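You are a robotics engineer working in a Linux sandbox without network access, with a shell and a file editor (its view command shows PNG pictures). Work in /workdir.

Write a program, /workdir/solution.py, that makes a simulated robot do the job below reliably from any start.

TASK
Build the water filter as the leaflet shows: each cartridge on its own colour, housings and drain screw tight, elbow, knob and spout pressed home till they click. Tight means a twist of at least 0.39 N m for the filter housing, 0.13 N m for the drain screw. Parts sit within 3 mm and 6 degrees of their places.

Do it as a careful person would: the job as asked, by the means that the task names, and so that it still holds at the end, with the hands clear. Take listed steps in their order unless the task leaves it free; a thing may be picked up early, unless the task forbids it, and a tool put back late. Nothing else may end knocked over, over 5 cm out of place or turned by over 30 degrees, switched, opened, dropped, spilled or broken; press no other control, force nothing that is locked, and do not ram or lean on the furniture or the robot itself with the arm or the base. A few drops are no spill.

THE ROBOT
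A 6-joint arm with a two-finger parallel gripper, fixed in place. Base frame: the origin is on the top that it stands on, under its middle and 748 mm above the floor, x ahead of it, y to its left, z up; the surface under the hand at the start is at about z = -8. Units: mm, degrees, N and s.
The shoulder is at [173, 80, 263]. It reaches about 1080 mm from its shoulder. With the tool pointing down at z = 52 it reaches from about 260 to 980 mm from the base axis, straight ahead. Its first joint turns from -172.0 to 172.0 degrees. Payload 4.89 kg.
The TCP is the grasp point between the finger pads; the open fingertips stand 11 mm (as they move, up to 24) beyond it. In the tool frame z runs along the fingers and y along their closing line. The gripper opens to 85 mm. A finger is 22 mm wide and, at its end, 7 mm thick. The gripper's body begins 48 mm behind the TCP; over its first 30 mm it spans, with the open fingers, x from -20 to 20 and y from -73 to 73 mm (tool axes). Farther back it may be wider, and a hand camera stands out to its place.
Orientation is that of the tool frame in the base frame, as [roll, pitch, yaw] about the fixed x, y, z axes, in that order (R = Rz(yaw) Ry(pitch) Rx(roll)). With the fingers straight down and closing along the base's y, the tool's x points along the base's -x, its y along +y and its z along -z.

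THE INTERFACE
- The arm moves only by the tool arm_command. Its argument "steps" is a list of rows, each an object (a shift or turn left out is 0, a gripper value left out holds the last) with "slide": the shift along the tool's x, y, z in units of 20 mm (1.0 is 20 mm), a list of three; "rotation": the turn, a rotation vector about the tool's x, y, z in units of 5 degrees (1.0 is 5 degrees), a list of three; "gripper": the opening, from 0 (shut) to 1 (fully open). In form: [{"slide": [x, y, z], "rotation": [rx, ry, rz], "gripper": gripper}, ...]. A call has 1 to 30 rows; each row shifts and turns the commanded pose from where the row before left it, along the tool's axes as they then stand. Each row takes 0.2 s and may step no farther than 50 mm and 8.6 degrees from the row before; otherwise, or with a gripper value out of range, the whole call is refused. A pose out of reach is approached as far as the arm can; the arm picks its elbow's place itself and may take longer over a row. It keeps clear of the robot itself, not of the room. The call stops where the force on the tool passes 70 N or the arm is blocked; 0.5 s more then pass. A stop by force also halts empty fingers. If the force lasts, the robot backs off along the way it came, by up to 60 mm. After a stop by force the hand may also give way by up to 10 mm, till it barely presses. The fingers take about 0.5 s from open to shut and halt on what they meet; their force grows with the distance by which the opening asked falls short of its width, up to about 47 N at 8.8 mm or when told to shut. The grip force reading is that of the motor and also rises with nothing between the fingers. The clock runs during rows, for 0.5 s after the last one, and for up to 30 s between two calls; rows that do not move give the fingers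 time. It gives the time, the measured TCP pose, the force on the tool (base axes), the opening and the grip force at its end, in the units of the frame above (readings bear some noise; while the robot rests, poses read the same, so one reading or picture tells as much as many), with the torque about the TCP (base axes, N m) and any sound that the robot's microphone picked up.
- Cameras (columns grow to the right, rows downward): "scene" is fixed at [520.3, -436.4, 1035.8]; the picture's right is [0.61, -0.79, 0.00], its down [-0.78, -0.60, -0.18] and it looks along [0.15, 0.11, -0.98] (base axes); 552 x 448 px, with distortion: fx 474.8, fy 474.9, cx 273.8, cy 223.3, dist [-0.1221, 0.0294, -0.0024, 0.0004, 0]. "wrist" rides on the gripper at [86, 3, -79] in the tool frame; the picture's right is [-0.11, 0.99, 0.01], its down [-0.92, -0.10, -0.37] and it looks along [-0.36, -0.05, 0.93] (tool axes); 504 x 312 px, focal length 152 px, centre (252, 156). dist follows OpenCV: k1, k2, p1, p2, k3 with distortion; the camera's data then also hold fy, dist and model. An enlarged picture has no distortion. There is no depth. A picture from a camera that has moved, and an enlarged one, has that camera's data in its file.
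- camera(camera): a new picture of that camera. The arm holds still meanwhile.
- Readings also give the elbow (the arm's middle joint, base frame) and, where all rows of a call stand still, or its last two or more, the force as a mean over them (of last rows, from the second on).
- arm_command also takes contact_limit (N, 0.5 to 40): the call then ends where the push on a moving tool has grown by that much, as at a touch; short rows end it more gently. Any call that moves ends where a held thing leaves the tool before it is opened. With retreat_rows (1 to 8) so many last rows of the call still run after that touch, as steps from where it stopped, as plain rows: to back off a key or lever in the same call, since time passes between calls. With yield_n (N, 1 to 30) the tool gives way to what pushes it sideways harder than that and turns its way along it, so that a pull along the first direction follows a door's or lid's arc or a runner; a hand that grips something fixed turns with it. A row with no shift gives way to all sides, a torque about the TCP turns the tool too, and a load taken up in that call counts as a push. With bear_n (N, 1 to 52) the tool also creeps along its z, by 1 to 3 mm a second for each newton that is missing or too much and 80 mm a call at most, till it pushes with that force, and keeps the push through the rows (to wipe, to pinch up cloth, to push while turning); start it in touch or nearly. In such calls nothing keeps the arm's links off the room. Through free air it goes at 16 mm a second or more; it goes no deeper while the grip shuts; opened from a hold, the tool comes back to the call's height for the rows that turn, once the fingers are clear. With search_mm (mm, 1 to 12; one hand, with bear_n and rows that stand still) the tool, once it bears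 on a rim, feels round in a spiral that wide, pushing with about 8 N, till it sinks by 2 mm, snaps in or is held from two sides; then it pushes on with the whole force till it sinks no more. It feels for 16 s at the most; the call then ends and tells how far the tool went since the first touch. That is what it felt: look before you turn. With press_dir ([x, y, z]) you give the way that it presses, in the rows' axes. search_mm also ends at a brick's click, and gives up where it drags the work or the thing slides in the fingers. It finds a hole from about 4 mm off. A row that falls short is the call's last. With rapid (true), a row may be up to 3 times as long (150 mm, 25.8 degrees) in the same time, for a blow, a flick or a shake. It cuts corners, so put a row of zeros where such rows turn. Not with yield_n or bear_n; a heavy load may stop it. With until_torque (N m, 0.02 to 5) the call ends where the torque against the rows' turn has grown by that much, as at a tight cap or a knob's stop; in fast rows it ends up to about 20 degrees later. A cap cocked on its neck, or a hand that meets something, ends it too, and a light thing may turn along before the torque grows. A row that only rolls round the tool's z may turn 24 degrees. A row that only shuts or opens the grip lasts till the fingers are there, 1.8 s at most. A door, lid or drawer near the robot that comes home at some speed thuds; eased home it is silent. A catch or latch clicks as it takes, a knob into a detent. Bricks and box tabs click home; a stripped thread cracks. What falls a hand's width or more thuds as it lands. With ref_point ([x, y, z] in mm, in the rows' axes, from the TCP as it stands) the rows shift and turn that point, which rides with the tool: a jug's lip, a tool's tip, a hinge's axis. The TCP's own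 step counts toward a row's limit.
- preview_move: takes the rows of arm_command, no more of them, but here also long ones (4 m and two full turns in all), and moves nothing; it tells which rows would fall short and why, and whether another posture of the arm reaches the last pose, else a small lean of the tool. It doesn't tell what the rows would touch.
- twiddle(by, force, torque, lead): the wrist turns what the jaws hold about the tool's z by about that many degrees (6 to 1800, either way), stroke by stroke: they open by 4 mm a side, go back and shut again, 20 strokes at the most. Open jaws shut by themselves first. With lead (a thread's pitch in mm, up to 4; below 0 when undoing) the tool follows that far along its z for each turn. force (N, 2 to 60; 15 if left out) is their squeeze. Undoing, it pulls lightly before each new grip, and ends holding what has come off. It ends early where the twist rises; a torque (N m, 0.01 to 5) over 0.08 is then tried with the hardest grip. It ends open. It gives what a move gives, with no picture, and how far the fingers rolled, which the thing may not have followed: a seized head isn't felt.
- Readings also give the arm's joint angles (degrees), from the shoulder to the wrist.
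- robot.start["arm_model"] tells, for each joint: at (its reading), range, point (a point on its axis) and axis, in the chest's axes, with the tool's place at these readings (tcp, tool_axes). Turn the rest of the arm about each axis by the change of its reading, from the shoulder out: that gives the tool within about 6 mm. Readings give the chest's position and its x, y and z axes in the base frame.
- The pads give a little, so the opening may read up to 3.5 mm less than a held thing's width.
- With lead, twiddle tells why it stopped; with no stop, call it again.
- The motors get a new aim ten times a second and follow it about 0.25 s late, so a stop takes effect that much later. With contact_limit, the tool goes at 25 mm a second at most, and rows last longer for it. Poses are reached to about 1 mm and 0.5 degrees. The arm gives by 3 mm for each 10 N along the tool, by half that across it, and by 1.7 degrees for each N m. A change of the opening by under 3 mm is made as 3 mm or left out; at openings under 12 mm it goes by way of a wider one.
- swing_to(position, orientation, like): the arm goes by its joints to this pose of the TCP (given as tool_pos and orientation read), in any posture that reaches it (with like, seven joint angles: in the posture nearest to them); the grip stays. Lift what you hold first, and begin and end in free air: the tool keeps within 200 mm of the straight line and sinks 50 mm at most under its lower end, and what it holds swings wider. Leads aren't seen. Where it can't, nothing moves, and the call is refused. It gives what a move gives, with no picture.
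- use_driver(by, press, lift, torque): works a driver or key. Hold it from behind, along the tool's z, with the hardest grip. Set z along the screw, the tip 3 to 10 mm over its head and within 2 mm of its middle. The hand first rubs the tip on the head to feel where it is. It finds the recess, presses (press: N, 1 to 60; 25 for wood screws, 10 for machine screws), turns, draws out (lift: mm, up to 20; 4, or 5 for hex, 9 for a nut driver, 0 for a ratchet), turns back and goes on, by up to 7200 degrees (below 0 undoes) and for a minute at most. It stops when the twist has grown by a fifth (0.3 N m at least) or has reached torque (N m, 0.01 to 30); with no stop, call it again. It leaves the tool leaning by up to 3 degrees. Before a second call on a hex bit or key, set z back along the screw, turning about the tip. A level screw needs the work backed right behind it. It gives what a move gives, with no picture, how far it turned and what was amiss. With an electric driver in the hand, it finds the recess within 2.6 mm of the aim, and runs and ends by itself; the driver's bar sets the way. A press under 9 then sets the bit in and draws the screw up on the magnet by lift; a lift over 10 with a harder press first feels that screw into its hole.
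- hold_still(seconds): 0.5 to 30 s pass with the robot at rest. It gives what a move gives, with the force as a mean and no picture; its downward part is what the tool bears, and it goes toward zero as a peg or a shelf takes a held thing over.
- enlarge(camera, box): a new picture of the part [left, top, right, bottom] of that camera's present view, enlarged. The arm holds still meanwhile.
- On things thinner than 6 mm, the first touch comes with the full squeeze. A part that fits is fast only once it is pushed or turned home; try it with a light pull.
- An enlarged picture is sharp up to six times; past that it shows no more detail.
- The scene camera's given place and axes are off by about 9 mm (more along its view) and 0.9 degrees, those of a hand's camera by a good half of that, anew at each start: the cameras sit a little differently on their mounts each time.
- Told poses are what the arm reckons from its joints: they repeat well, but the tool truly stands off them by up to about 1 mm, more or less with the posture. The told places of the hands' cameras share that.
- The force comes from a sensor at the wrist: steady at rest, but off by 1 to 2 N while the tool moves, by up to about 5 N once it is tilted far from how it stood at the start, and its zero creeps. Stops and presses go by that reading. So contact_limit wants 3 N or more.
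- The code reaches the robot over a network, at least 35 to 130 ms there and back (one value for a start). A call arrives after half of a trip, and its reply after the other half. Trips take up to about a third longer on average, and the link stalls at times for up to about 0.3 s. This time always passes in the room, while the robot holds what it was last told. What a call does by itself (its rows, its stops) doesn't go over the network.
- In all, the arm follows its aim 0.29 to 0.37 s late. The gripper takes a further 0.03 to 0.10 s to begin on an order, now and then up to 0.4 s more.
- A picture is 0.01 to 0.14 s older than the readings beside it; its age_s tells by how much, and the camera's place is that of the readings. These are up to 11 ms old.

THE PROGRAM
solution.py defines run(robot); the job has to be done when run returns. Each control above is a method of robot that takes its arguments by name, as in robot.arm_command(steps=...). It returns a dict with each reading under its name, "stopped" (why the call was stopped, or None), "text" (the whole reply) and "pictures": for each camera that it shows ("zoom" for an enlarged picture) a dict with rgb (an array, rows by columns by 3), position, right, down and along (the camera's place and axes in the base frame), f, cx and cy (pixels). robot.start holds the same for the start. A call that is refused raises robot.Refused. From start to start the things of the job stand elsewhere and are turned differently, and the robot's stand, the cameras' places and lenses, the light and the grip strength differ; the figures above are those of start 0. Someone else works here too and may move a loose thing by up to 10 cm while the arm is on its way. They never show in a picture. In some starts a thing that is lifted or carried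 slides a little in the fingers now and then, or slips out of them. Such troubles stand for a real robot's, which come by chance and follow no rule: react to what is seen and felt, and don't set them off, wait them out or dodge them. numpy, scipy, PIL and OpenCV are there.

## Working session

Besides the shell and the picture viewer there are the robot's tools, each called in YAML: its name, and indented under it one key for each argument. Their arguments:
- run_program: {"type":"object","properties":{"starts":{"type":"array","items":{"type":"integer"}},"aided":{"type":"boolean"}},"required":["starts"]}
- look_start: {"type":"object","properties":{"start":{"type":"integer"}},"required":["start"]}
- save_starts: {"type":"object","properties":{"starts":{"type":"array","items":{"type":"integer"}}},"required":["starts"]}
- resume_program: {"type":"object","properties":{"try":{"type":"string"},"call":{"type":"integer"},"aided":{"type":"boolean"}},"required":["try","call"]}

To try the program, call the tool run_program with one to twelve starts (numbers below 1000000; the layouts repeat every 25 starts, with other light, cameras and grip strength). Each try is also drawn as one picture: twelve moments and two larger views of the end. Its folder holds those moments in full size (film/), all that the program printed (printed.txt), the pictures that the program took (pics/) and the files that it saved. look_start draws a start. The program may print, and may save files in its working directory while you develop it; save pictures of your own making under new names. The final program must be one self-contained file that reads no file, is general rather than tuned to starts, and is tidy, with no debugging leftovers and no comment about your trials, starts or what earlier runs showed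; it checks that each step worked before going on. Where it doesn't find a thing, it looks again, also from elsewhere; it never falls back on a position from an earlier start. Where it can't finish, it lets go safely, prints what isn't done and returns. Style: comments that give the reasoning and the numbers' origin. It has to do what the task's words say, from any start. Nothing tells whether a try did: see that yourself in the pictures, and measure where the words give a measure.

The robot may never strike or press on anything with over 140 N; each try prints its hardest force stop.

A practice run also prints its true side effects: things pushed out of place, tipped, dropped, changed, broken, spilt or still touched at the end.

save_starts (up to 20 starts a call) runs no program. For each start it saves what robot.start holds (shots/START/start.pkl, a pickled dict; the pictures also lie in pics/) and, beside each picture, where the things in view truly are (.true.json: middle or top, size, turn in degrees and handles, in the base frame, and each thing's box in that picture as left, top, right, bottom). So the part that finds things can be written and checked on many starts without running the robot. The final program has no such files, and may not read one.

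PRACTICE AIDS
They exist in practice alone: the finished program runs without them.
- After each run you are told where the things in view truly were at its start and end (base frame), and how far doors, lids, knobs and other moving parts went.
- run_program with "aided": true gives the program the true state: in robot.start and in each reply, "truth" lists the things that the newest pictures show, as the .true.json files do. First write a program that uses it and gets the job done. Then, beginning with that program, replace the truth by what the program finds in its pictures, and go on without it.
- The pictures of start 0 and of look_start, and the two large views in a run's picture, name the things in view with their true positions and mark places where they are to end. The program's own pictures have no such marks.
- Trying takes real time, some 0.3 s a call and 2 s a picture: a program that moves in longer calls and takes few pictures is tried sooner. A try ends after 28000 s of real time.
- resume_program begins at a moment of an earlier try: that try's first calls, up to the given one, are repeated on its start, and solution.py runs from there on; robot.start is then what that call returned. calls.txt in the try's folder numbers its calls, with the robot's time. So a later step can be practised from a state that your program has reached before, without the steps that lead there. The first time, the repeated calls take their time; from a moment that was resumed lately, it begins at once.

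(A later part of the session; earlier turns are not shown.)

```bash
cd /workdir && cat src/d_vision.py src/e_search.py
```

```text
# --------------------------------------------------------------------------------------------------
# Vision. Light, colours and exposure vary, so parts are told by their outlines and by how they
# stand out from what is round them, never by a fixed colour.
# --------------------------------------------------------------------------------------------------

# Each tone as a function of the logarithms of red, green and blue, so that gain drops out.
TONES = {'light': lambda r, g, b: np.minimum(np.minimum(r, g), b),
         'dark': lambda r, g, b: -np.maximum(np.maximum(r, g), b),
         'red': lambda r, g, b: r - g,
         'yellow': lambda r, g, b: 0.7 * g - b}
DIRECTIONS = 8
FINE = 64


def sample(image, pixels, mode=cv2.INTER_LINEAR):
    """The image at an array of (column, row); OpenCV takes under 32768 of them in a line."""
    flat = np.clip(pixels, -9, 9999).astype(np.float32).reshape(1, -1, 2)
    values = [cv2.remap(image, flat[:, first:first + 32000], None, mode)[0]
              for first in range(0, flat.shape[1], 32000)]
    return np.concatenate(values or [image[0, :0]]).reshape(pixels.shape[:-1] + image.shape[2:])


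def joined(tiles):
    """Tiles stacked top to bottom, their exposures evened out at the seams."""
    steps = [np.median((above[-1] + 1.0) / (below[0] + 1.0), axis=0) for above, below in zip(tiles, tiles[1:])]
    gains = np.cumprod([np.ones(3)] + steps, axis=0)
    gains = np.float32(gains / np.median(gains, axis=0))
    return np.concatenate([tile * gain for tile, gain in zip(tiles, gains)])


def mosaic(rows):
    """One picture from rows of adjoining enlarged ones."""
    strips = [joined([tile['rgb'].swapaxes(0, 1) for tile in row]).swapaxes(0, 1) for row in rows]
    return dict(rows[0][0], rgb=np.ascontiguousarray(joined(strips)))


def camera_pose(picture):
    axes = np.column_stack([picture['right'], picture['down'], picture['along']])
    return Pose(picture['position'], Rotation.from_matrix(axes).as_matrix())


class Shot:
    """A picture of the hand's camera, with the hand (spheres in the base frame) masked out."""

    def __init__(self, picture, hand, correction):
        self.told, self.told_focus = camera_pose(picture), picture['f']
        self.centre = np.array([picture['cx'], picture['cy']]) - 0.5
        self.correct(correction)
        # Whole numbers, FINE to a grey level, take half the memory of floats.
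        self.image = (FINE * cv2.GaussianBlur(picture['rgb'], (0, 0), 0.9)).astype(np.uint16)
        # Most of a picture is flat, so its weaker slopes tell the grain.
        self.grain = max(0.7, float(np.percentile(np.linalg.norm(self.slopes(self.lattice(6))[..., 0], axis=2), 35)))
        self.open = self.beside(hand)
        self.maps = {}

    def correct(self, correction):
        """Apply the camera's true offset (3), turn (3) and change of focal length (percent)."""
        self.camera = self.told @ Pose(correction[:3], turn(correction[3:6]))
        self.eye = self.camera.p
        self.focus = self.told_focus * (1 + correction[6] / 100)

    @property
    def rgb(self):
        return self.image / np.float32(FINE)

    def colours(self, pixels):
        return sample(self.image, pixels) / np.float32(FINE)

    def slopes(self, pixels):
        """How the three colours change there, to the right and downward."""
        return np.stack([self.colours(pixels + way) - self.colours(pixels - way) for way in np.eye(2)], axis=-1) / 2

    def lattice(self, spacing):
        steps = (np.arange((spacing - 1) / 2, size, spacing) for size in self.image.shape[1::-1])
        return np.stack(np.meshgrid(*steps), axis=-1)

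    def beside(self, hand):
        """A mask of the pixels that the hand leaves open; it is worked out for every sixth."""
        hand = hand[self.camera.local(hand[:, :3])[:, 2] > hand[:, 3]]
        toward = hand[:, :3] - self.eye
        grazing = np.sqrt(dot(toward, toward) - hand[:, 3] ** 2)
        free = np.uint8([np.all(row @ toward.T < grazing, axis=1) for row in self.rays(self.lattice(6))])
        mask = cv2.resize(free, self.image.shape[1::-1], interpolation=cv2.INTER_NEAREST)
        return cv2.erode(mask, np.ones((7, 7), np.uint8), borderValue=0)

    def project(self, points):
        local = self.camera.local(points)
        return self.centre + self.focus * local[..., :2] / np.maximum(local[..., 2:], 1e-3)

    def rays(self, pixels):
        flat = (pixels - self.centre) / self.focus
        return unit(np.concatenate([flat, np.ones_like(flat[..., :1])], axis=-1)) @ self.camera.R.T

    def pixel_size(self, point):
        return dist(point, self.eye) / self.focus

    def shows(self, points):
        return sample(self.open, self.project(points), cv2.INTER_NEAREST) > 0

    def contrast(self, tone):
        """How far each pixel stands out in that tone from the ground, 75 pixels round it: 0 to 255."""
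        if tone not in self.maps:
            value = cv2.blur(TONES[tone](*cv2.split(np.log(self.rgb + 8))), (3, 3))
            ground = cv2.morphologyEx(cv2.blur(value, (9, 9)), cv2.MORPH_OPEN, np.ones((75, 75), np.uint8))
            self.maps[tone] = np.uint8(255 * np.clip((value - ground) / 0.6, 0, 1))
        return self.maps[tone]

    def line_map(self):
        """For each direction, stacked: how plainly a line of it passes within 2 pixels."""
        if 'lines' not in self.maps:
            cos = sin = 0
            for channel in cv2.split(self.image):
                right, down = (cv2.Sobel(channel, cv2.CV_32F, x, 1 - x, scale=1 / 8 / FINE) for x in (1, 0))
                cos, sin = cos + right * right - down * down, sin + 2 * right * down
            power = np.hypot(cos, sin) + 1e-6
            weight = 255 * power / (power + np.float32(5 * self.grain) ** 2)
            layers = []
            for angle in np.linspace(0, 2 * np.pi, DIRECTIONS, endpoint=False, dtype=np.float32):
                match = np.maximum(-(cos * np.cos(angle) + sin * np.sin(angle)) / power, 0)
                layers.append(cv2.dilate((weight * match * match).astype(np.uint8), np.ones((5, 5), np.uint8)))
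            self.maps['lines'] = np.stack(layers) * self.open
        return self.maps['lines']

    def outline(self, shape, pose, spacing, solids=()):
        """The points of a part's outline that this picture shows, and their directions in it."""
        points, tangents = shape.outline(pose, self.eye, spacing)
        seen = self.shows(points) & ~hidden(points, self.eye, solids)
        points, tangents = points[seen], tangents[seen]
        return points, unit(self.project(points + 0.1 * tangents) - self.project(points))

    def share_in_view(self, shape, pose, solids):
        return len(self.outline(shape, pose, 3, solids)[0]) / len(shape.outline(pose, self.eye, 3)[0])


class Camera:
    """Takes enlarged pictures with the hand's camera."""

    def __init__(self, arm):
        self.arm, self.picture = arm, arm.robot.start['pictures']['wrist']
        self.lens = arm.pose.inverse() @ camera_pose(self.picture)
        self.frame = np.array(self.picture['rgb'].shape[1::-1], float)
        self.correction = np.zeros(7)

    def tiles(self, low, high, zoom):
        """The region between two corners of the plain picture, enlarged piece by piece."""
        tile = self.frame / zoom
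        counts = np.clip(np.ceil((high - low) / tile - 0.05), 1, int(zoom)).astype(int)
        first = np.clip((low + high - counts * tile) / 2, 0, self.frame - counts * tile)

        def piece(corner):
            box = np.r_[corner, np.minimum(corner + tile, self.frame)]
            return self.arm.robot.enlarge(camera='wrist', box=box.clip(0).tolist())['pictures']['zoom']

        rows = [[piece(first + tile * (i, j)) for i in range(counts[0])] for j in range(counts[1])]
        return Shot(mosaic(rows), carried(self.arm.pose, hand_spheres(self.arm.opening, self.lens)), self.correction)

    def panorama(self):
        return self.tiles(0 * self.frame, self.frame, 3)

    def look(self, points, margin=10.0, pixel_size=0.45):
        """A picture of the points and so much round them, in which a pixel spans no more than that."""
        local = (self.arm.pose @ self.lens).local(points)
        scale = self.picture['f'] / np.maximum(local[:, 2:], 20)
        middle = self.picture['cx'], self.picture['cy']
        low = np.clip(middle + ((local[:, :2] - margin) * scale).min(axis=0), 0, self.frame - 1)
        high = np.clip(middle + ((local[:, :2] + margin) * scale).max(axis=0), low + 1, self.frame)
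        # Past six times an enlargement shows nothing more.
        zoom = max(min(self.frame / (high - low)), round(1 / (pixel_size * np.median(scale))))
        return self.tiles(low, high, min(zoom, 6))


def emphasis(along):
    """Each outline point's direction as a number, and its weight.

    Rare directions count for more: straight lines are everywhere, and it is ends and bends that tell a part.
    """
    numbers = np.round(np.arctan2(along[:, 1], along[:, 0]) / np.pi * DIRECTIONS).astype(int) % DIRECTIONS
    weights = np.bincount(numbers)[numbers] ** -0.5
    return numbers, weights * len(weights) / max(weights.sum(), 1e-9)


class Edges:
    """The edges that a picture shows within reach (in mm) of a part's outline."""

    def __init__(self, shot, shape, pose, reach, solids=()):
        self.shot, self.size = shot, shot.pixel_size(pose @ shape.middle)
        spacing = max(2.5 * self.size, 1.0)
        points, along = shot.outline(shape, pose, spacing, solids)
        normals = along[:, ::-1] * (1, -1)
        span = max(1.5, reach / self.size)
        step = max(0.5, span / 16)
        offsets = step * np.arange(-np.ceil(span / step) - 1, np.ceil(span / step) + 2)
        pixels = shot.project(points)[:, None] + offsets[:, None] * normals[:, None]
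        slopes = shot.slopes(pixels)
        crossing, running = (np.linalg.norm(dot(slopes, way[:, None, None]), axis=2) for way in (normals, along))
        before, here, after = crossing[:, :-2], crossing[:, 1:-1], crossing[:, 2:]
        # An edge is a peak that runs within 27 degrees of the outline; the nearer one is preferred.
        peaks = (here > before) & (here >= after) & (here > 2 * running[:, 1:-1]) & (here > 2.5 * shot.grain)
        merit = peaks * np.sqrt(here) * np.exp(-0.8 * (offsets[1:-1] / span) ** 2)
        rows = np.flatnonzero(peaks.any(axis=1))
        best = rows, merit[rows].argmax(axis=1)
        between = 0.5 * (before - after)[best] / (before - 2 * here + after)[best]
        self.points, self.normals = points[rows], normals[rows]
        self.pixels = pixels[:, 1:-1][best] + (step * between)[:, None] * self.normals
        # Each point's weight is booked to the half of the part that it is on.
        upper = (pose.local(points) - shape.middle) @ shape.longest > 0
        weights = emphasis(along)[1][:, None] * np.c_[~upper, upper]
        self.weights, self.sought = weights[rows], weights.sum(axis=0)
        self.tolerance = 0.35 + 0.6 * self.size

    def misses(self, motion=Pose()):
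        """How far the outline, so moved, is from these edges, in mm."""
        return dot(self.shot.project(motion @ self.points) - self.pixels, self.normals) * self.size


def robust_step(misses, start, spread, soft):
    """A Gauss-Newton step that makes the misses small, discounting those well over soft.

    The unknowns stand at start, and are drawn to zero with the given standard deviations.
    """
    now = misses(0 * start)
    slopes = np.column_stack([(misses(1e-3 * way) - now) / 1e-3 for way in np.eye(len(start))])
    prior = np.diag(1 / np.square(spread))
    step = 0 * start
    for _ in range(6):
        # Neighbouring edge points err alike, so each counts as a tenth of a measurement.
        weights = 0.1 / (soft ** 2 + (now + slopes @ step) ** 2)
        step = -np.linalg.solve(slopes.T * weights @ slopes + prior, slopes.T @ (weights * now) + prior @ start)
    return step


def fit(shape, pose, shots, spread, reach=4.0, solids=(), frame=None):
    """Pull a part's outline onto the edges in the pictures.

    spread: how freely it shifts along and turns about the axes of frame, by default level axes
    through its foot if it stands, else through its middle. Gives its pose, and the share of the
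    outline in view that lies on edges.
    """
    frame = frame or Pose(pose.p if pose.z[2] > 0.9 else pose @ shape.middle)
    guess, change = pose, np.zeros(6)

    def motion(x):
        return frame @ Pose(x[:3], turn(x[3:])) @ frame.inverse()

    for span in np.geomspace(reach, 0.8, 2 + int(2 * np.log(max(reach, 1)))):
        found = [Edges(shot, shape, pose, span, solids) for shot in shots]
        tolerance = np.concatenate([np.full(len(edges.points), edges.tolerance) for edges in found])
        undo = motion(change).inverse()

        def misses(step):
            moved = motion(change + step) @ undo
            return np.concatenate([edges.misses(moved) for edges in found])

        step = robust_step(misses, change, spread, np.maximum(span / 3, tolerance / 2))
        hits = (np.abs(misses(step)) < tolerance) @ np.concatenate([edges.weights for edges in found])
        change = change + step
        pose = motion(change) @ guess
    # The added points keep a scrap of outline from passing for the whole, and one half alone won't do.
    sought = sum(edges.sought for edges in found)
    share = hits.sum() / (sought.sum() + 10)
    return pose, min(share, 1.7 * np.min((hits + 20 * share) / (sought + 20)))


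def ground_grid(centre, radius, height, spacing=3.5):
    """Level points that fill a circle."""
    steps = np.arange(-radius, radius + 1e-6, spacing)
    x, y = (values.ravel() for values in np.meshgrid(steps, steps))
    return np.c_[x + centre[0], y + centre[1], np.full(len(x), height)][np.hypot(x, y) <= radius]


def standing_out(shots, tone, places, pattern, solids):
    """The mean contrast at a pattern of points over each place, in the pictures that show it."""
    total, count = np.zeros((2, len(places)))
    middles = places + pattern.mean(axis=0)
    for shot in shots:
        seen = np.flatnonzero(shot.shows(middles))
        seen = seen[~hidden(middles[seen], shot.eye, solids)]
        total[seen] += sample(shot.contrast(tone), shot.project(places[seen] + pattern[:, None])).mean(axis=0)
        count[seen] += 1
    return total / np.maximum(count, min(len(shots), 1.4))


def line_scores(shape, pose, shifts, shots, solids=()):
    """How well the part's outline lies on lines, for each of these shifts of its pose."""
    total, count = np.zeros(len(shifts)), 12
    for shot in shots:
        points, along = shot.outline(shape, pose, np.clip(shape.reach / 8, 3, 7), solids)
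        layers, weights = emphasis(along)
        lines = shot.line_map()
        pixels = np.clip(shot.project(points + shifts[:, None]) + 0.5, 0, np.array(lines.shape[:0:-1]) - 1)
        total += lines[layers, pixels[..., 1].astype(int), pixels[..., 0].astype(int)] @ weights / 255
< truncated lines 292-319 >
...ew(shot, np.log(shot.rgb[..., 2] + 8) * shot.open, corner, (1200, 1200), spacing)
    slope = cv2.Sobel(view, -1, 1, 0) + 1j * cv2.Sobel(view, -1, 0, 1)
    doubled = (slope ** 2 / (np.abs(slope) ** 2 + 0.2)).astype(np.complex64)
    x, y = np.meshgrid(*[spacing * np.arange(-18, 19)] * 2)
    pattern = np.exp(2j * np.arctan2(y, x)) * (np.abs(np.hypot(x, y) - 16) < 11)
    roundness = cv2.filter2D(doubled.real, -1, pattern.real) + cv2.filter2D(doubled.imag, -1, pattern.imag)
    centres = corner + spacing * np.c_[peaks_of(roundness, 21, 7), np.zeros(7)]
    for middle, end in itertools.permutations(centres, 2):
        scale = dist(middle, end) / BOSS_PITCH
        if 0.85 < scale < 1.4:
            for yaw in heading(end - middle) + np.array([0, 180]):
                axes = turn(UP * yaw)
                yield Pose(middle - axes @ (BOSSES[0] + 39 * UP) * scale, axes), scale


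def calibrate(pose, scale, shots, correction, reaches):
    """Fit the base's pose and scale together with the camera's error, from views of the base."""
    # The camera's error is told to be about 5 mm and 0.5 degrees; the base may be anywhere.
    spread = np.r_[5, 5, 9, 0.5, 0.5, 0.5, 0.5, np.full(5, 50.0)]
    for reach in reaches:
        found = []
        for shot in shots:
            shot.correct(correction)
            shape = Shape(BASE_RODS, scale)
            # Each view is matched on its own first: they don't agree until the camera is known.
            shifts = ground_grid((0, 0), reach, 0, 1.5)
            near = pose.shifted(shifts[line_scores(shape, pose, shifts, [shot]).argmax()]) if reach > 3 else pose
            near, share = fit(shape, near, [shot], (9, 9, 9, 0.01, 0.01, 3), min(reach, 2.5))
            if share > 0.4:
                edges = Edges(shot, shape, near, 0.8)
                edges.points = near.local(edges.points)
                found.append(edges)
        if len(found) < 2:
            raise Trouble('the base shows in too few views')

        def moved(x):
            return pose.shifted(x[7:10]).turned(turn(UP * x[10]))

        def misses(x):
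            for edges in found:
                edges.shot.correct(correction + x[:7])
            grown = Pose(moved(x).p, moved(x).R * (1 + x[11] / 100))
            return np.concatenate([edges.misses(grown) for edges in found])

        soft = np.concatenate([np.full(len(edges.points), edges.tolerance / 2) for edges in found])
        step = robust_step(misses, np.r_[correction, np.zeros(5)], spread, np.maximum(soft, reach / 15))
        pose, scale, correction = moved(step), scale * (1 + step[11] / 100), correction + step[:7]
    for shot in shots:
        shot.correct(correction)
    return pose, scale, correction


def find_base(shots):
    """The likeliest pose and scale of the base, and the share of its outline that is there."""
    best = (None, 1.0, 0.0)
    for shot in shots:
        for pose, scale in base_guesses(shot):
            pose, share = fit(Shape(BASE_RODS, scale), pose, [shot], (9, 9, 9, 0.01, 0.01, 3))
            if share > best[2] and shot.shows(pose @ (np.array(PORTS + BOSSES) * scale)).sum() >= 5:
                best = pose, scale, share
    return best


# How freely a fit may shift and turn a thing along and about x, y and z:
FLAT = (9, 9, 0.01, 0.01, 0.01, 5)  # a large one, flat on the table
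RESTING = (9, 9, 0.3, 0.3, 0.3, 20)  # a part on a top of known height
SEATED = (0.8, 0.8, 6, 2, 2, 20)  # a part in its seat
SLIPPED = (3, 0.4, 4, 1, 10, 2)  # a part between the pads, in the tool's axes
LOOSE = (9, 9, 5, 6, 6, 20)


def colour_at(shots, points, solids=()):
    """The median colour of those of the points that the pictures show."""
    colours = np.concatenate([
        shot.colours(shot.project(points[shot.shows(points) & ~hidden(points, shot.eye, solids)])) for shot in shots])
    return np.median(colours, axis=0) if len(colours) else np.full(3, np.nan)


def has_tone(colour, tone):
    """Whether a colour, as a share of white, can be of that tone; the bounds are wide on purpose."""
    red, green, blue = colour
    return {None: True, 'dark': max(colour) < 0.38, 'red': green < 0.68 * red,
            'yellow': blue < 0.8 * green and green < 1.05 * red,
            'light': min(colour) > 0.38 and max(colour) < 1.4 * min(colour)}[tone]


class Part:
    """One part of the kit, and where it was last seen."""

    def __init__(self, kind, scale, pose=None):
        self.kind, self.scale, self.pose = kind, scale, pose
        self.shape = Shape(kind.rods, scale)
        self.jutting = self.shape.skin[(self.shape.skin[:, 0] > 12 * scale) & (kind.period == 360)]
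        self.failed_grasps, self.cramped = [], False
        self.at, self.facing = None, 0.0  # its place on the base, and its heading there
        # Whether it is in that place, won't lift out of it, and has clicked or is tight.
        self.seated = self.stuck = self.fast = False
        self.proud = np.inf  # how far it stands above where it is when home

    @property
    def middle(self):
        return self.pose @ self.shape.middle

    def solids(self, pose=None):
        return [rod.placed(pose or self.pose) for rod in self.shape.rods]

    def twins(self, pose):
        """The poses in which it looks as in this one, as far as they matter to where it is gripped."""
        if self.kind in (RING, KNOB):
            return [pose @ Pose(R=turn(UP * spin)) for spin in range(0, 360, self.kind.period or 15)]
        return [pose] + [pose @ tipped(2 * self.shape.middle[2], 180)] * self.kind.two_ended

    def rests(self):
        return [Pose(rest.p * self.scale, rest.R) for rest in self.kind.rests]

    def colour(self, pose, shots, solids):
        skin = np.concatenate([rod.skin(3.0) for rod in self.shape.rods if not rod.clear])
        return colour_at(shots, pose @ skin, list(solids) + [rod.placed(pose) for rod in self.shape.rods])

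    def has_room(self, pose, solids):
        """Whether it is about clear of the solids at that pose. Only an upright part can have its foot in a hole."""
        sunk = np.any([solid.distance(pose @ self.shape.skin) < -2 for solid in solids], axis=0).mean()
        return sunk < 0.07 + 0.18 * (pose.z[2] > 0.9)

    def guesses(self, rest, places, shots, solids):
        """The likeliest poses in which it rests in that way on one of the places."""
        kind, shape = self.kind, self.shape
        # The part turns about its core, so that the colour there holds for every heading.
        height, radius = np.multiply(kind.core, self.scale)
        core = rest @ (height * UP)
        rest = rest.shifted(core * (-1, -1, 0))
        if kind.tone:
            inner, outer = (standing_out(shots, kind.tone, places, core[2] * UP + size * spokes(count), solids)
                            for size, count in ((radius, 5), (radius + 26, 9)))
            # It is sought where the tone is strongest, and where it is most of an island.
            seeds = {tuple(places[seed] // 16): places[seed] for merit in (inner, np.maximum(inner - outer, 0))
                     for seed in best_apart(merit, places, 24, 8 + int(len(places) / 100 / shape.reach))}
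            patches = [places[np.linalg.norm(places - seed, axis=1) < 16] for seed in seeds.values()]
        else:
            cells = np.unique(places[:, :2] // 80, axis=0, return_inverse=True)[1].ravel()
            patches = [places[cells == cell] for cell in range(cells.max() + 1)]
        # Headings are tried so closely that no end of the part is off by more than 4 mm.
        sweep = np.linalg.norm((rest @ shape.skin)[:, :2], axis=1).max()
        round_from_above = abs(rest.z[2]) > 0.9 and kind.period < 360
        yaws = [0] if round_from_above else np.arange(0, 360, np.degrees(8 / sweep))
        merits, guesses = [], []
        for patch in patches:
            middle = patch.mean(axis=0)
            poses = [Pose(middle, turn(UP * yaw)) @ rest for yaw in yaws]
            near = in_the_way(solids, shots, middle, 2 * shape.reach + 20)
            if kind.tone and len(poses) > 30:
                # A long part's other end has the same tone, which rules most headings out.
                ends = np.array([pose @ shape.rods[0].circle(0.4, 0.9 * shape.rods[0].radii[0], 15)[0]
                                 for pose in poses])
                contrast = standing_out(shots, kind.tone, ends.reshape(-1, 3), np.zeros((1, 3)), near)
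                poses = [poses[k] for k in np.argsort(-contrast.reshape(len(poses), -1).mean(axis=1))[:24]]
            scores = np.array([line_scores(shape, pose, patch - middle, shots, near) for pose in poses])
            for place in best_apart(scores.max(axis=0), patch, 32, 2):
                guesses.append(poses[scores[:, place].argmax()].shifted(patch[place] - middle))
                merits.append(scores[:, place].max() * self.has_room(guesses[-1], near))
        middles = np.reshape([pose @ shape.middle for pose in guesses], (-1, 3))
        return [guesses[best] for best in best_apart(merits, middles, 10, 10)]

    def prop_up(self, pose, eye, shots):
        """The best fit among the raised and tilted poses that look much like this one to the eye."""
        shape, middle = self.shape, pose @ self.shape.middle
        sight = (eye - middle) / (eye - middle)[2]
        step = 48 / np.ceil(shape.reach / 12)
        # An end that rises along the sight line moves aside too, which turns the part.
        poses = [pose.turned(turn(tilt + UP * (yaw + cross(tilt, pose.z) * cross(pose.z, sight))), middle)
                 for tilt in ground_grid((0, 0), 48, 0, step) for yaw in (-0.7 * step, 0, 0.7 * step)]
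        shifts = np.concatenate([ground_grid(rise * sight, 10.5, rise) for rise in range(-15, 46, 5)])
        return seek(shape, poses, shifts, shots, LOOSE)

    def search(self, rest, places, shots, solids, white, propped):
        """(merit, pose) for where it may be on one of the places, at rest in that way or propped up."""
        if propped:
            # In a single view a part that is propped up looks much as it does lying flat.
            finds = [self.prop_up(pose, shot.eye, shots)
                     for shot in shots for pose in self.guesses(rest, places, [shot], ())[:3]]
        else:
            finds = [fit(self.shape, pose, shots, RESTING, 4.0, solids)
                     for pose in self.guesses(rest, places, shots, solids)]
        for pose, share in finds:
            if has_tone(self.colour(pose, shots, solids) / white, self.kind.tone):
                # A single view doesn't tell how high a thing is, so it is easier to deceive.
                yield share * min(0.7 * sum(shot.shows(pose @ self.shape.middle) for shot in shots), 1), pose


def best_apart(scores, points, gap, count):
    """The numbers of the best-scoring points that lie at least that far apart."""
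    scores = np.array(scores, float)
    for _ in range(count):
        if scores.any():
            best = scores.argmax()
            scores[np.linalg.norm(points - points[best], axis=1) < gap] = 0
            yield best


def in_the_way(solids, shots, centre, radius):
    """Those of the solids that may hide some of a ball in one of the pictures."""
    lines = np.concatenate([np.linspace(centre, shot.eye, 30) for shot in shots])
    return [solid for solid in solids if solid.distance(lines).min() < radius + 12]


def find_table_end(shots, frame):
    """A frame on the table's end, x outward, where the wood meets the bluish edging; None if that doesn't show."""
    x, y = np.meshgrid(np.arange(200, 800, 2.0), np.arange(-400, 400, 8.0))
    best = (0.4, None)
    for yaw in np.arange(-12, 12.1, 0.5):
        turned, total, count = frame.turned(turn(UP * yaw)), 0.0, 20
        points = turned @ np.dstack([x, y, 0 * x])
        for shot in shots:
            blue = np.log(shot.colours(shot.project(points)) + 8) @ (-1, 0, 1)
            seen = shot.shows(points)
            seen = seen[:, 3:] & seen[:, :-3]
            total = total + np.sum(seen * np.clip(2 * (blue[:, 3:] - blue[:, :-3]), -1, 1), axis=0)
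            count = count + seen.sum(axis=0)
        if np.max(total / count) > best[0]:
            best = np.max(total / count), turned.shifted((x[0, np.argmax(total / count)] + 3) * turned.x)
    return best[1]


def find_boards(shots, table, white):
    """The leaflets as boxes that take in the stand behind them.

    Any long straight edge may be a board's foot; it is one where, all round the rim, the paper is
    nearly white and lighter than what lies beyond.
    """
    corners = np.array([(x * BOARD_WIDTH / 2, 0, z * BOARD_HEIGHT) for x, z in ((-1, 0), (1, 0), (1, 1), (-1, 1))])
    sides = list(zip(corners, np.roll(corners, -1, axis=0)))
    rim = np.concatenate([np.linspace(a, b, 14)[1:-1] for a, b in sides])
    inward = np.repeat([4 * cross(unit(b - a), EY) for a, b in sides], 12, axis=0)
    light = [cv2.dilate(np.log(TONES['light'](*cv2.split(shot.rgb / white)) + 0.05), np.ones((3, 3), np.uint8))
             for shot in shots]

    def merits(pose, size, shifts, first=None):
        total, count = 0.0, 30
        for shot, image in zip(shots, light):
            inner, outer = (pose @ (size * rim + side * inward)[:first] + shifts[:, None] for side in (1, -1))
            seen = shot.shows(inner) & shot.shows(outer)
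            paper, beyond = sample(image, shot.project(inner)), sample(image, shot.project(outer))
            votes = np.where(paper > np.log(0.68), np.clip((paper - beyond) / 0.3, -0.5, 1), -0.5)
            total, count = total + (seen * votes).sum(axis=1), count + seen.sum(axis=1)
        return total / count

    feet = []
    for shot, image in zip(shots, light):
        lines = cv2.createLineSegmentDetector(scale=0.5).detect((200 + 75 * image).clip(0, 255).astype(np.uint8))[0]
        for rays in shot.rays(np.reshape([] if lines is None else lines, (-1, 2, 2))):
            a, b = shot.eye + rays * (table + 2 - shot.eye[2]) / rays[:, 2:]
            if rays[:, 2].max() < -0.4 and 80 < dist(a, b) < 1.5 * BOARD_WIDTH:
                along = unit(b - a) * np.sign(cross(b - a, a - shot.eye)[2])
                pose = Pose((a + b) / 2, turn(UP * heading(along)) @ turn(-EX * BOARD_LEAN))
                feet.append((merits(pose, dist(a, b) / BOARD_WIDTH, np.zeros((1, 3)), 12)[0], pose))
    guesses, boards = [], []
    for _, pose in sorted(feet, key=lambda foot: -foot[0])[:16]:
        shifts = np.outer(np.arange(-200, 201, 5), pose.x)
        for size in np.arange(0.9, 1.35, 0.02):
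            scores = merits(pose, size, shifts)
            guesses.append((scores.max(), pose.shifted(shifts[scores.argmax()]), size))
    for merit, pose, size in sorted(guesses, key=lambda guess: -guess[0]):
        board = Box(size * corners[0], size * corners[2] + 100 * EY, pose)
        if merit > 0.26 and all(dist(board.middle, other.middle) > BOARD_WIDTH for other in boards):
            boards.append(board)
            board.merit = merit  # DEV
    return boards
```

```bash
cd /workdir && cat exp/dev.py exp/rp.py exp/r3.py exp/q1.py ed.py exp/t7.py; ls runs | tail -30
```

```text
import time as _time, traceback as _tb, pickle as _pk, sys as _sys
np.set_printoptions(precision=1, suppress=True, linewidth=200)
_S = dict(t=0.0, truth=[], calls=0)
_N = open('notes.txt', 'w'); _print = print
def note(*a): _print('%.0f #%d' % (_S['t'], _S['calls']), *a, file=_N, flush=True)
def print(*a): note('PRINT', *a); _print(*[str(x)[:90] for x in a], flush=True)
class _Robot:
    def __init__(s, r): s.r, s.start, s.Refused = r, r.start, r.Refused
    def __getattr__(s, name):
        def call(**k):
            r = getattr(s.r, name)(**k); _S['calls'] += 1
            _S['t'] = r.get('time', _S['t'])
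            if r.get('truth'): _S['truth'] = r['truth'] + _S['truth'][:30]
            if r.get('heard'): note('    HEARD', r['heard'])
            if r.get('stopped') and not any(w in k for w in ('contact_limit', 'until_torque')): note('    STOP', r['stopped'][:150])
            return r
        return call
_NAMES = {'white cartridge': 'sediment', 'black cartridge': 'carbon', 'orange cartridge': 'resin', 'knob': 'flow knob', 'base': 'filter base'}
def _true(part, pose=None):
    pose = pose or part.pose
    pts = pose @ part.shape.skin; mid = pose @ part.shape.middle
    T = [t for t in _S['truth'] if _NAMES.get(part.kind.name, part.kind.name) in t['name']]
    if not T: return ''
    t = min(T, key=lambda t: round(dist(t['centre'], mid) / 30))
    return 'TRUE%s tilt %s' % (np.array(t['centre']) - mid, t['tilt'])
def _final(f, robot):
    "judge the end state from the truth (aided only)"
    T = robot.camera(camera='scene').get('truth') or []
    T += robot.camera(camera='wrist').get('truth') or []
    B = [t for t in T if t['name'] == 'filter base']
    for t in T if B else ():
        off = turn(-UP * B[0]['yaw']) @ (np.array(t['centre']) - B[0]['centre']) / f.bench.scale + 21 * UP
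        if np.hypot(*off[:2]) < 140: note('FINAL', t['name'], off, 'turn %.0f' % wrap(t['yaw'] - B[0]['yaw']), 'tilt', t.get('tilt'))
_run = run
def run(robot):
    log = []; old = Camera.tiles
    def tiles(s, low, high, zoom):
        _S['truth'] = []; first = _S['calls'] + 1
        sh = old(s, low, high, zoom); sh.number = len(log)
        log.append((sh.image.shape[0] // 312, sh.image.shape[1] // 504, s.arm.pose.p, s.arm.pose.R, s.arm.opening)); return sh
    Camera.tiles = tiles
    me = []; init = Fitter.__init__
    def _init(s, r): init(s, r); me.append(s)
    Fitter.__init__ = _init
    states = []
    def spy(name):
        f = getattr(Fitter, name)
        def g(s, *a, **k):
            b = s.bench; P = lambda p: p and (p.p, p.R); B = lambda x: x and (x.pose.p, x.pose.R, x.half)
            conv = lambda v: ('part', b.parts.index(v)) if v in b.parts else ('pose', P(v)) if isinstance(v, Pose) else ('shots', [x.number for x in v]) if isinstance(v, list) and v and isinstance(v[0], Shot) else ('v', v if type(v) in (int, float, tuple, str) else None)
            states.append(dict(name=name, call=_S['calls'], shot=len(log), args=[conv(v) for v in a], base=P(b.base), scale=b.scale, table=b.table, white=b.white, walls=[B(x) for x in b.walls], centre=b.centre, rack=B(b.rack), ridge=B(b.ridge), boards=[B(x) for x in b.boards],
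                               parts=[(p.kind.name, P(p.pose), p.at, p.facing, p.seated, p.fast) for p in b.parts], tool=P(s.arm.pose), held=b.held and b.parts.index(b.held), hold=P(b.hold), q=s.arm.q, opening=s.arm.opening))
            return f(s, *a, **k)
        setattr(Fitter, name, g)
    for name in ('transfer', 'match', 'sight_hold', 'sight_base', 'install', 'find', 'screw_down', 'press_home'): spy(name)
    try: _run(_Robot(robot)); _final(me[0], robot)
    except Exception: _tb.print_exc(file=_sys.stdout); raise
    finally:
        s = me[0]; note('END cpu %.0f' % _time.process_time())
        _pk.dump(dict(log=log, states=states, lens=(s.camera.lens.p, s.camera.lens.R), cal=(s.bench.base.p, s.bench.base.R, s.bench.scale, s.camera.correction)), open('log.pkl', 'wb'))
"replay: R=Run('018_start0'); f,args,shots=R.at(call,name) rebuilds the Fitter at a logged call; draw(shot,[(shape,pose,colour)])"
import sys; sys.path+=['.','exp']
from data import *
import types,sol,builtins
from montage import montage
np.set_printoptions(precision=1,suppress=True,linewidth=200)
sol.note=lambda *a:print(*a); sol._true=lambda *a:''
class Run:
    def __init__(s,name):
        s.d=glob.glob('/workdir/runs/'+name)[0]; s.L=pickle.load(open(s.d+'/log.pkl','rb')); s.F=files(s.d); s.lens=Pose(*s.L['lens'])
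        s.first=np.r_[0,np.cumsum([r*c for r,c,*_ in s.L['log']])]; s.states=s.L['states']; s.st=int(s.d.split('start')[-1].split('_')[0])
    def shot(s,n):
        rows,cols,tp,tR,w=s.L['log'][n]; F=iter(s.F[s.first[n]:])
        sh=Shot(mosaic([[pic(next(F)) for i in range(cols)] for j in range(rows)]),carried(Pose(tp,tR),hand_spheres(w,s.lens)),s.L['cal'][3]); sh.tool=Pose(tp,tR); return sh
    def at(s,call,name=None):
        return s.build(min((x for x in s.states if name in (None,x['name'])),key=lambda x:abs(x['call']-call)))
    def build(s,x):
        f=Fitter(types.SimpleNamespace(preview_move=lambda **k:{'text':''},start=pickle.load(open('shots/%d/start.pkl'%(s.st%25),'rb')))); b=f.bench
        f.camera.lens=f.planner.lens=s.lens
        P=lambda p:p and Pose(*p); B=lambda v:v and Box(-v[2],v[2],Pose(v[0],v[1]))
        b.base,b.scale,b.table,b.white,b.walls,b.rack,b.ridge,b.boards=P(x['base']),x['scale'],x['table'],x['white'],[B(v) for v in x.get('walls',[])],B(x['rack']),B(x['ridge']),[B(v) for v in x['boards']]
        b.centre=P(s.states[0]['base']).p
        for name,pose,at,facing,seated,fast in x['parts']:
            p=Part([k for k,_ in KIT if k.name==name][0],b.scale,P(pose)); p.at,p.facing,p.seated,p.fast=at,facing,seated,fast; b.parts.append(p)
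        f.arm.pose=f.arm.aim=P(x['tool']); f.arm.q=x['q']; f.arm.opening=x['opening']
        if x.get('held') is not None: b.held,b.hold=b.parts[x['held']],P(x['hold'])
        args=[b.parts[v] if t=='part' else P(v) if t=='pose' else [s.shot(n) for n in v] if t=='shots' else v for t,v in x['args']]
        n=iter(range(x['shot'],9999)); f.camera.look=lambda *a,**k:s.shot(next(n))
        return f,args,x
def draw(shot,items,solids=(),size=620,crop=None,gain=1.3):
    im=np.clip(shot.rgb[...,::-1]*gain,0,255).astype('u1'); lo=np.zeros(2)
    if crop is not None:
        px=shot.project(crop); lo=np.clip(px.min(0)-25,0,None).astype(int); hi=(px.max(0)+25).astype(int); im=im[lo[1]:hi[1],lo[0]:hi[0]]
    k=size/max(im.shape); im=cv2.resize(im,None,fx=k,fy=k,interpolation=cv2.INTER_CUBIC)
    for (shape,pose),c in zip(items,[(0,255,0),(255,0,255),(0,255,255),(255,255,0)]*9):
        for u in (shot.project(shot.outline(shape,pose,7*shot.pixel_size(pose@shape.middle)/k,solids)[0])-lo+0.5)*k-0.5: cv2.circle(im,tuple((u*16).astype(int)),12,c,-1,cv2.LINE_AA,4)
    return im
"replay all match calls; print those that come out differently from the notes"
from rp import *
import re,time
def one(name):
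    R=Run(name); out=[]; L=[]; sol.note=lambda *a:L.append(a); N=open(R.d+'/notes.txt').read()
    for x in R.states:
        if x['name']=='match':
            f,args,_=R.build(x); p=args[0]; m0=p.middle; t=time.time()
            m=re.search(r'#%d   match \D+ \d (\S+) \[([^\]]*)\] (\S+) (?:TRUE\[([^\]]*)\])?'%x['call'],N)
            if not m: continue
            old=m0+np.array(m.group(2).split(),float); r=f.match(*args); s=-1 if r is None else float(L[-1][3]); s0=float(m.group(1))
            tr=old+np.array(m.group(4).split(),float) if m.group(4) else old
            if max(s,s0)>0.33 and (dist(old,p.middle)>0.6 or abs(s0-s)>0.04): out.append('%s #%d %s %s %.2f>%.2f d%.1f e%.1f>%.1f lean %.1f %.1fs'%(name,x['call'],p.kind.name,args[2][:3],s0,s,dist(old,p.middle),dist(old,tr),dist(p.middle,tr),angle_between(p.pose.z,UP),time.time()-t))
    return out
if __name__=='__main__':
    from multiprocessing import Pool
    for o in Pool(2).imap(one,sys.argv[1:]): print(*o,sep='\n')
from rp import *
ims=[]
for st,call,name in eval(sys.argv[1]):
    R=Run('%s_start%d'%(sys.argv[2],st))
    f,args,x=R.at(call,name); b=f.bench
    part=b.held or args[0]; S=args[1] if name=='match' else [R.shot(x['shot'])]
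    old=part.pose if name=='match' else f.arm.pose@b.hold; getattr(f,name)(*args); pose=part.pose
    for sh in S: ims.append(draw(sh,[(part.shape,pose),(part.shape,old)],b.solids(part),size=480,crop=pose@part.shape.skin))
montage(ims,4,'tmp/m1.png')
def sub(f,a,b):
    import glob
    f=glob.glob('/workdir/src/'+f+'*')[0] if len(f)==1 else f
    s=open(f).read(); assert s.count(a)==1,(f,s.count(a),a); open(f,'w').write(s.replace(a,b))
def cut(f,a,b,new):
    "replace from the start of a up to (not including) b"
    import glob
    f=glob.glob('/workdir/src/'+f+'*')[0] if len(f)==1 else f
    s=open(f).read(); assert s.count(a)==1,(f,s.count(a),a); i=s.index(a); j=s.index(b,i+1) if b else len(s); open(f,'w').write(s[:i]+new+s[j:])
import sys,time; sys.path+=['.','exp']
from data import *
import types
np.set_printoptions(precision=0,suppress=True)
import sol; sol.note=lambda *a:0
N=[0]
def pv(**k): N[0]+=1; return {'text':''}
def setup(st):
    b=pickle.load(open('tmp/bench%s.pkl'%st,'rb')); start=pickle.load(open('shots/%d/start.pkl'%(st%25),'rb'))
    for p in b.parts: p.kind=[k for k,_ in KIT if k.name==p.kind.name][0]
    f=Fitter(types.SimpleNamespace(start=start,preview_move=pv)); f.bench=f.planner.bench=b
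    b.discs=[CARTRIDGES[int(at[0]/76)+1] for at in BOSSES]; b.centre=b.base.p; b.held=None;
    return f
desc=lambda t:'%.0f/%.0f'%(wrap(heading(t.y)+90-heading(t.p)-180),np.degrees(np.arcsin(t.x[2])))
def dry(f):
    N[0]=0; b=f.bench; out=[]; t0=time.time(); T=[t0]
    def transfer(part,m):
        g,goal=m.grasp,m.goal; line='|%s %s>%s c%.0f/%.0f'%(part.kind.name.split()[-1][:4],desc(g.tool),desc(goal@g.hold.inverse()),g.cost,m.cost)
        try: f.planner.route(g.tool.shifted(20*UP),goal.shifted((20+part.scale*(part.kind.entry-part.kind.rest))*UP)@g.hold.inverse(),f.planner.body(g.width,g.hold@part.shape.skin),Obstacles(b.obstacles(part)))
        except Trouble: line+=' NOROUTE'
        part.pose=goal
        if not f.over_seat(part,goal): line+=' (table)'
        if time.time()-T[0]>4: line+=' %.0fs'%(time.time()-T[0])
        T[0]=time.time()
        if m.cost>25 or line.count(' ')>2 or part.kind in (ELBOW,): out.append(line)
    def locate(part):
        part.seated=part.fast=part.at is not None and f.sits(part); part.proud=0
        if part.seated: part.pose=b.seat(part,part.kind.home)
    def recover(part,t): raise SystemExit(part.kind.name+' FAIL '+str(t))
    f.transfer,f.locate,f.recover=transfer,locate,recover
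    try: out.append(str(f.build()))
    except SystemExit as e: out.append(str(e))
    return ' '.join(out)+' total %.0fs previews %d'%(time.time()-t0,N[0])
def one(st): return '%d: '%st+dry(setup(st))
if __name__=='__main__':
    from multiprocessing import Pool
    STARTS=list(range(200,212))+[214,215,217,222]
    for l in Pool(2).imap(one,[int(a) for a in sys.argv[1:]] or STARTS): print(l,flush=True)
020_start202
020_start203
020_start204
020_start205
020_start206
020_start207
020_start208
020_start209
021_start206
022_start203
022_start210
022_start211
022_start212
022_start213
022_start214
022_start215
022_start217
023_start215
024_start211
024_start215
024_start216
024_start218
024_start219
024_start220
024_start221
024_start223
025_start219
026_start0
027_start218
028_start218
```

```bash
cd /workdir && grep -n "PART\|PRINT\|HEARD\|FINAL" runs/024_start211/notes.txt | head -70; sed -n '/PART 6/,/PART 8/p' runs/024_start211/notes.txt | cut -c1-190 | head -90
```

```text
17:36 #57 PART 0 seal ring 76.0
31:94 #76 PART 1 seal ring 0.0
45:124 #95 PART 2 seal ring -76.0
59:153 #114 PART 3 core tube 76.0
73:182 #133 PART 4 core tube 0.0
87:210 #152 PART 5 core tube -76.0
102:239 #172 PART 6 orange cartridge 76.0
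116:272 #193 PART 7 black cartridge 0.0
130:304 #215 PART 8 white cartridge -76.0
136:319 #224 PRINT white cartridge: it has slipped out of the jaws
170:444 #305 PART 9 housing 76.0
195:545 #351 PART 10 housing 0.0
222:668 #399 PART 11 housing -76.0
256:809 #466 PART 12 drain screw -38.0
294:1122 #618 PART 13 elbow -100.0
334:1241 #691     HEARD snap
340:1247 #695 PART 14 knob 38.0
360:1295 #727     HEARD snap
366:1301 #731 PART 15 spout 100.0
424:1500 #854     HEARD snap
429:1506 #858 PRINT The water filter is built.
430:1509 #859 FINAL filter base [ 0.  0. 21.] turn 0 tilt 0
431:1509 #859 FINAL seal ring [-0.5 23.6 28.5] turn -151 tilt 0
432:1509 #859 FINAL sediment cartridge [-76.2  22.6  78.3] turn -71 tilt 0
433:1509 #859 FINAL seal ring [76.4 23.6 28.5] turn -159 tilt 0
434:1509 #859 FINAL core tube [-0.5 23.6 74.2] turn -149 tilt 0
435:1509 #859 FINAL carbon cartridge [-1.2 24.1 78.3] turn -7 tilt 0
436:1509 #859 FINAL core tube [-136.3   25.3    5.2] turn 166 tilt 90
437:1509 #859 FINAL resin cartridge [75.3 23.5 78.3] turn -35 tilt 0
438:1509 #859 FINAL filter housing [-0.5 23.6 85.8] turn -51 tilt 0
439:1509 #859 FINAL filter housing [-75.7  23.3  85.8] turn -81 tilt 0
440:1509 #859 FINAL filter housing [75.8 24.1 85.8] turn 38 tilt 0
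441:1509 #859 FINAL inlet elbow [-107.   -39.8   44.3] turn 1 tilt 0
442:1509 #859 FINAL drain screw [-37.7 -40.2  38.5] turn 109 tilt 0
443:1509 #859 FINAL flow knob [ 37.4 -39.8  40.9] turn -180 tilt 0
444:1509 #859 FINAL filter spout [ 99.7 -60.   90.8] turn -2 tilt 0
445:1509 #859 FINAL filter base [ 0.  0. 21.] turn 0 tilt 0
446:1509 #859 FINAL seal ring [-0.5 23.6 28.5] turn -151 tilt 0
447:1509 #859 FINAL sediment cartridge [-76.2  22.6  78.3] turn -71 tilt 0
448:1509 #859 FINAL seal ring [76.4 23.6 28.5] turn -159 tilt 0
449:1509 #859 FINAL carbon cartridge [-1.2 24.1 78.3] turn -7 tilt 0
450:1509 #859 FINAL core tube [-136.3   25.3    5.2] turn 166 tilt 90
451:1509 #859 FINAL resin cartridge [75.3 23.5 78.3] turn -35 tilt 0
452:1509 #859 FINAL filter housing [-0.5 23.6 85.8] turn -51 tilt 0
453:1509 #859 FINAL filter housing [-75.7  23.3  85.8] turn -81 tilt 0
454:1509 #859 FINAL filter housing [75.8 24.1 85.8] turn 38 tilt 0
455:1509 #859 FINAL inlet elbow [-107.   -39.8   44.3] turn 1 tilt 0
456:1509 #859 FINAL drain screw [-37.7 -40.2  38.5] turn 109 tilt 0
457:1509 #859 FINAL flow knob [ 37.4 -39.8  40.9] turn -180 tilt 0
458:1509 #859 FINAL filter spout [ 99.7 -60.   90.8] turn -2 tilt 0
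239 #172 PART 6 orange cartridge 76.0
239 #172   plan az 135 tilt 0 -> az 150 tilt 0 cost 1 2 [ 833.  -259.4   40.7]
244 #174   match orange cartridge 1 0.79 [ 0.5 -0.2  0.1] 0.4 TRUE[-0.7 -0.2 -0.8] tilt 0
250 #178   gripped 42.9 43.3 [-0.6 -0.3  0.7] 62.2
250 #179   match orange cartridge 1 0.77 [-0.1  0.1 -0. ] 0.3 TRUE[-0.6 -0.3 -0.8] tilt 0
257 #182   in hand 0.79 0.79 aside 0.6 [0.5 0.2 0.1] [-0.   0.1  0. ] TRUE[-1.5 -1.2 -0.4] tilt 1 TRUE[-1.1 -1.6 -0.3] tilt 1
257 #183   base 0.77 [0.5 0.3 0. ] 0.00 [ 754.6 -204.9   -5.2]
257 #184   guide 0.83 [-0.3  0.1  0. ]
260 #187   over [ -0.3  -0.2 103.4] -1.1
269 #190   down [-0.8 -0.5 -0. ] [ 0.1 -0.3 -0.8] stopped in row 9: the force on the tool 
272 #193   match orange cartridge 1 0.88 [-1.3  0.1  1.1] 0.7 TRUE[ 0.  -2.  -1.8] tilt 0
272 #193   sits [-0.9 -1.   1.1] lean 0.7 yaw 0.0
272 #193   sits [-0.9 -1.   1.1] lean 0.7 yaw 0.0
272 #193   proud 1.1
272 #193 PART 7 black cartridge 0.0
272 #193   plan az 129 tilt 0 -> az 150 tilt 0 cost 1 2 [ 776.7 -187.2   40.7]
276 #195   match black cartridge 1 0.90 [0.  0.2 0.4] 0.1 TRUE[-0.4 -1.3 -1.2] tilt 0
283 #199   gripped 43.3 43.3 [ 0.  -0.2  1. ] 62.0
283 #200   match black cartridge 1 0.79 [ 0.3 -0.4 -0.3] 0.8 TRUE[-0.7 -0.9 -0.9] tilt 0
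289 #203   in hand 0.76 0.76 aside 0.3 [-0.   0.2 -0.1] [ 0.   0.  -0.1] TRUE[-0.4 -0.4 -0.2] tilt 1 TRUE[-0.6 -0.6 -0.3] tilt 1
289 #205   base 0.76 [ 0.2 -0.3  0. ] 0.11 [ 754.5 -205.2   -5.2]
289 #206   guide 0.81 [-0.   0.2  0. ]
292 #209   over [  0.1   0.2 103.7] -1.1
301 #212   down [-0.1  1.  -0.3] [-0.1  0.   1.2] stopped in row 9: the force on the tool 
304 #215   match black cartridge 1 0.72 [ 0.3  0.7 -0.6] 0.7 TRUE[-0.2 -1.4 -0.2] tilt 0
304 #215   sits [-0.4  0.7 -0.6] lean 0.7 yaw 0.0
304 #215   sits [-0.4  0.7 -0.6] lean 0.7 yaw 0.0
304 #215   proud -0.6
304 #215 PART 8 white cartridge -76.0
```

```bash
cd /workdir && sed -n '130,170p' runs/024_start211/notes.txt | cut -c1-210
```

```text
304 #215 PART 8 white cartridge -76.0
304 #215   plan az 157 tilt 0 -> az 165 tilt 0 cost 1 2 [ 720.2 -115.5   40.7]
309 #217   match white cartridge 1 0.73 [0.  0.  0.4] 0.3 TRUE[-0.4 -1.  -1.3] tilt 0
316 #221   gripped 43.7 43.3 [-0.1  0.1  1.2] 62.5
316 #222   match white cartridge 1 0.85 [-0.1 -0.1  0.3] 0.4 TRUE[-0.4 -1.9 -1.6] tilt 0
319 #224     STOP stopped in row 4: the held thing left the tool; the commanded pose is now the measured one
319 #224 PRINT white cartridge: it has slipped out of the jaws
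322 #226   slow way out
328 #231   rival 0.21 0.32 [10.2  8.1  0.8]
328 #231   match white cartridge 2 0.32 [11.5  7.7 -0. ] 1.0 TRUE[  25.1   18.3 -130.2] tilt 36
338 #238   candidate white cartridge 0.52 [914.5 -82.3  43.9] -0.7460435604788291
360 #242   match white cartridge 2 0.53 [ 0.4 -0.6  0. ] 1.7 TRUE[-1.9 -3.1  2.1] tilt 36
360 #242   sits [ 95.1 173.  -45.8] lean 41.6 yaw 0.0
360 #242   plan az 228 tilt 0 -> az 150 tilt -41 cost 10 14 [ 720.2 -115.5   40.7]
363 #244   match white cartridge 1 0.63 [0.  0.1 0.2] 0.4 TRUE[-1.9 -3.1  1.9] tilt 36
370 #248   gripped 42.9 43.3 [ 0.3 -0.1  0.9] 62.4
370 #250   rival 0.41 0.67 [ 4.1 -5.7  0.4]
370 #250   match white cartridge 1 0.67 [ 3.9 -5.5  0.1] 1.2 TRUE[-4.8 -0.7  0.8] tilt 37
378 #255   in hand 0.30 0.67 aside 3.1 [-0.9 -0.1  3.6] [ 0.  -2.1 -0.3] TRUE[-0.2  3.4 -2.3] tilt 11 TRUE[-2.6  5.2 -0.3] tilt 11
378 #256   base 0.66 [ 0.  -0.1 -0. ] 0.22 [ 754.5 -205.    -5.2]
378 #257   guide 0.74 [ 0. -0.  0.]
381 #260   over [  0.7  -0.1 103.7] -0.4
384 #262   down [ 0.3  1.4 84.2] [ 0.7  2.7 -1.1] stopped in row 4: the force on the tool 
388 #264   searched [ 0.3  1.4 84.2] [0.6 3.  0.9]
398 #274     wriggled [-1.5  2.6  0. ] [-1.2  2.8  1.4] [0.9 2.9 2.6]
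400 #276   down [-2.1  4.7 78.6] [-0.1  3.8 -1.8] stopped in row 3: the force on the tool 
403 #278   searched [-2.1  4.7 78.6] [0.1 3.  0.7]
408 #280   down [-0.3  3.   6.6] [1.3 1.1 0.3] stopped in row 6: the force on the tool 
412 #282   searched [-0.3  3.   6.6] [0.9 0.9 0.4]
419 #289     wriggled [3. 0. 0.] [ 1.2 -0.5  1.5] [-2.3 -0.3  3.4]
426 #294   in hand 0.60 0.68 aside 0.5 [ 0.5 -0.  -0.1] [-0.   0.   0.1] TRUE[-2.1  5.2 -0.3] tilt 9 TRUE[-1.7  5.  -0.1] tilt 9
426 #295   base 0.67 [-0.1  0.1 -0. ] 0.01 [ 754.5 -205.    -5.2]
426 #296   guide 0.68 [-0.1  0.1  0. ]
430 #299   over [ -0.2   0.4 103.5] -0.5
438 #302   down [-0.5  0.1  2. ] [1.  1.3 0.7] stopped in row 8: the force on the tool 
440 #303   slow way out
444 #305   match white cartridge 1 0.88 [-1.3 -0.3  0.5] 1.1 TRUE[-0.2 -1.4 -1.2] tilt 0
444 #305   sits [-0.6 -1.2  0.5] lean 1.1 yaw 0.0
444 #305   sits [-0.6 -1.2  0.5] lean 1.1 yaw 0.0
444 #305   proud 0.5
444 #305 PART 9 housing 76.0
```

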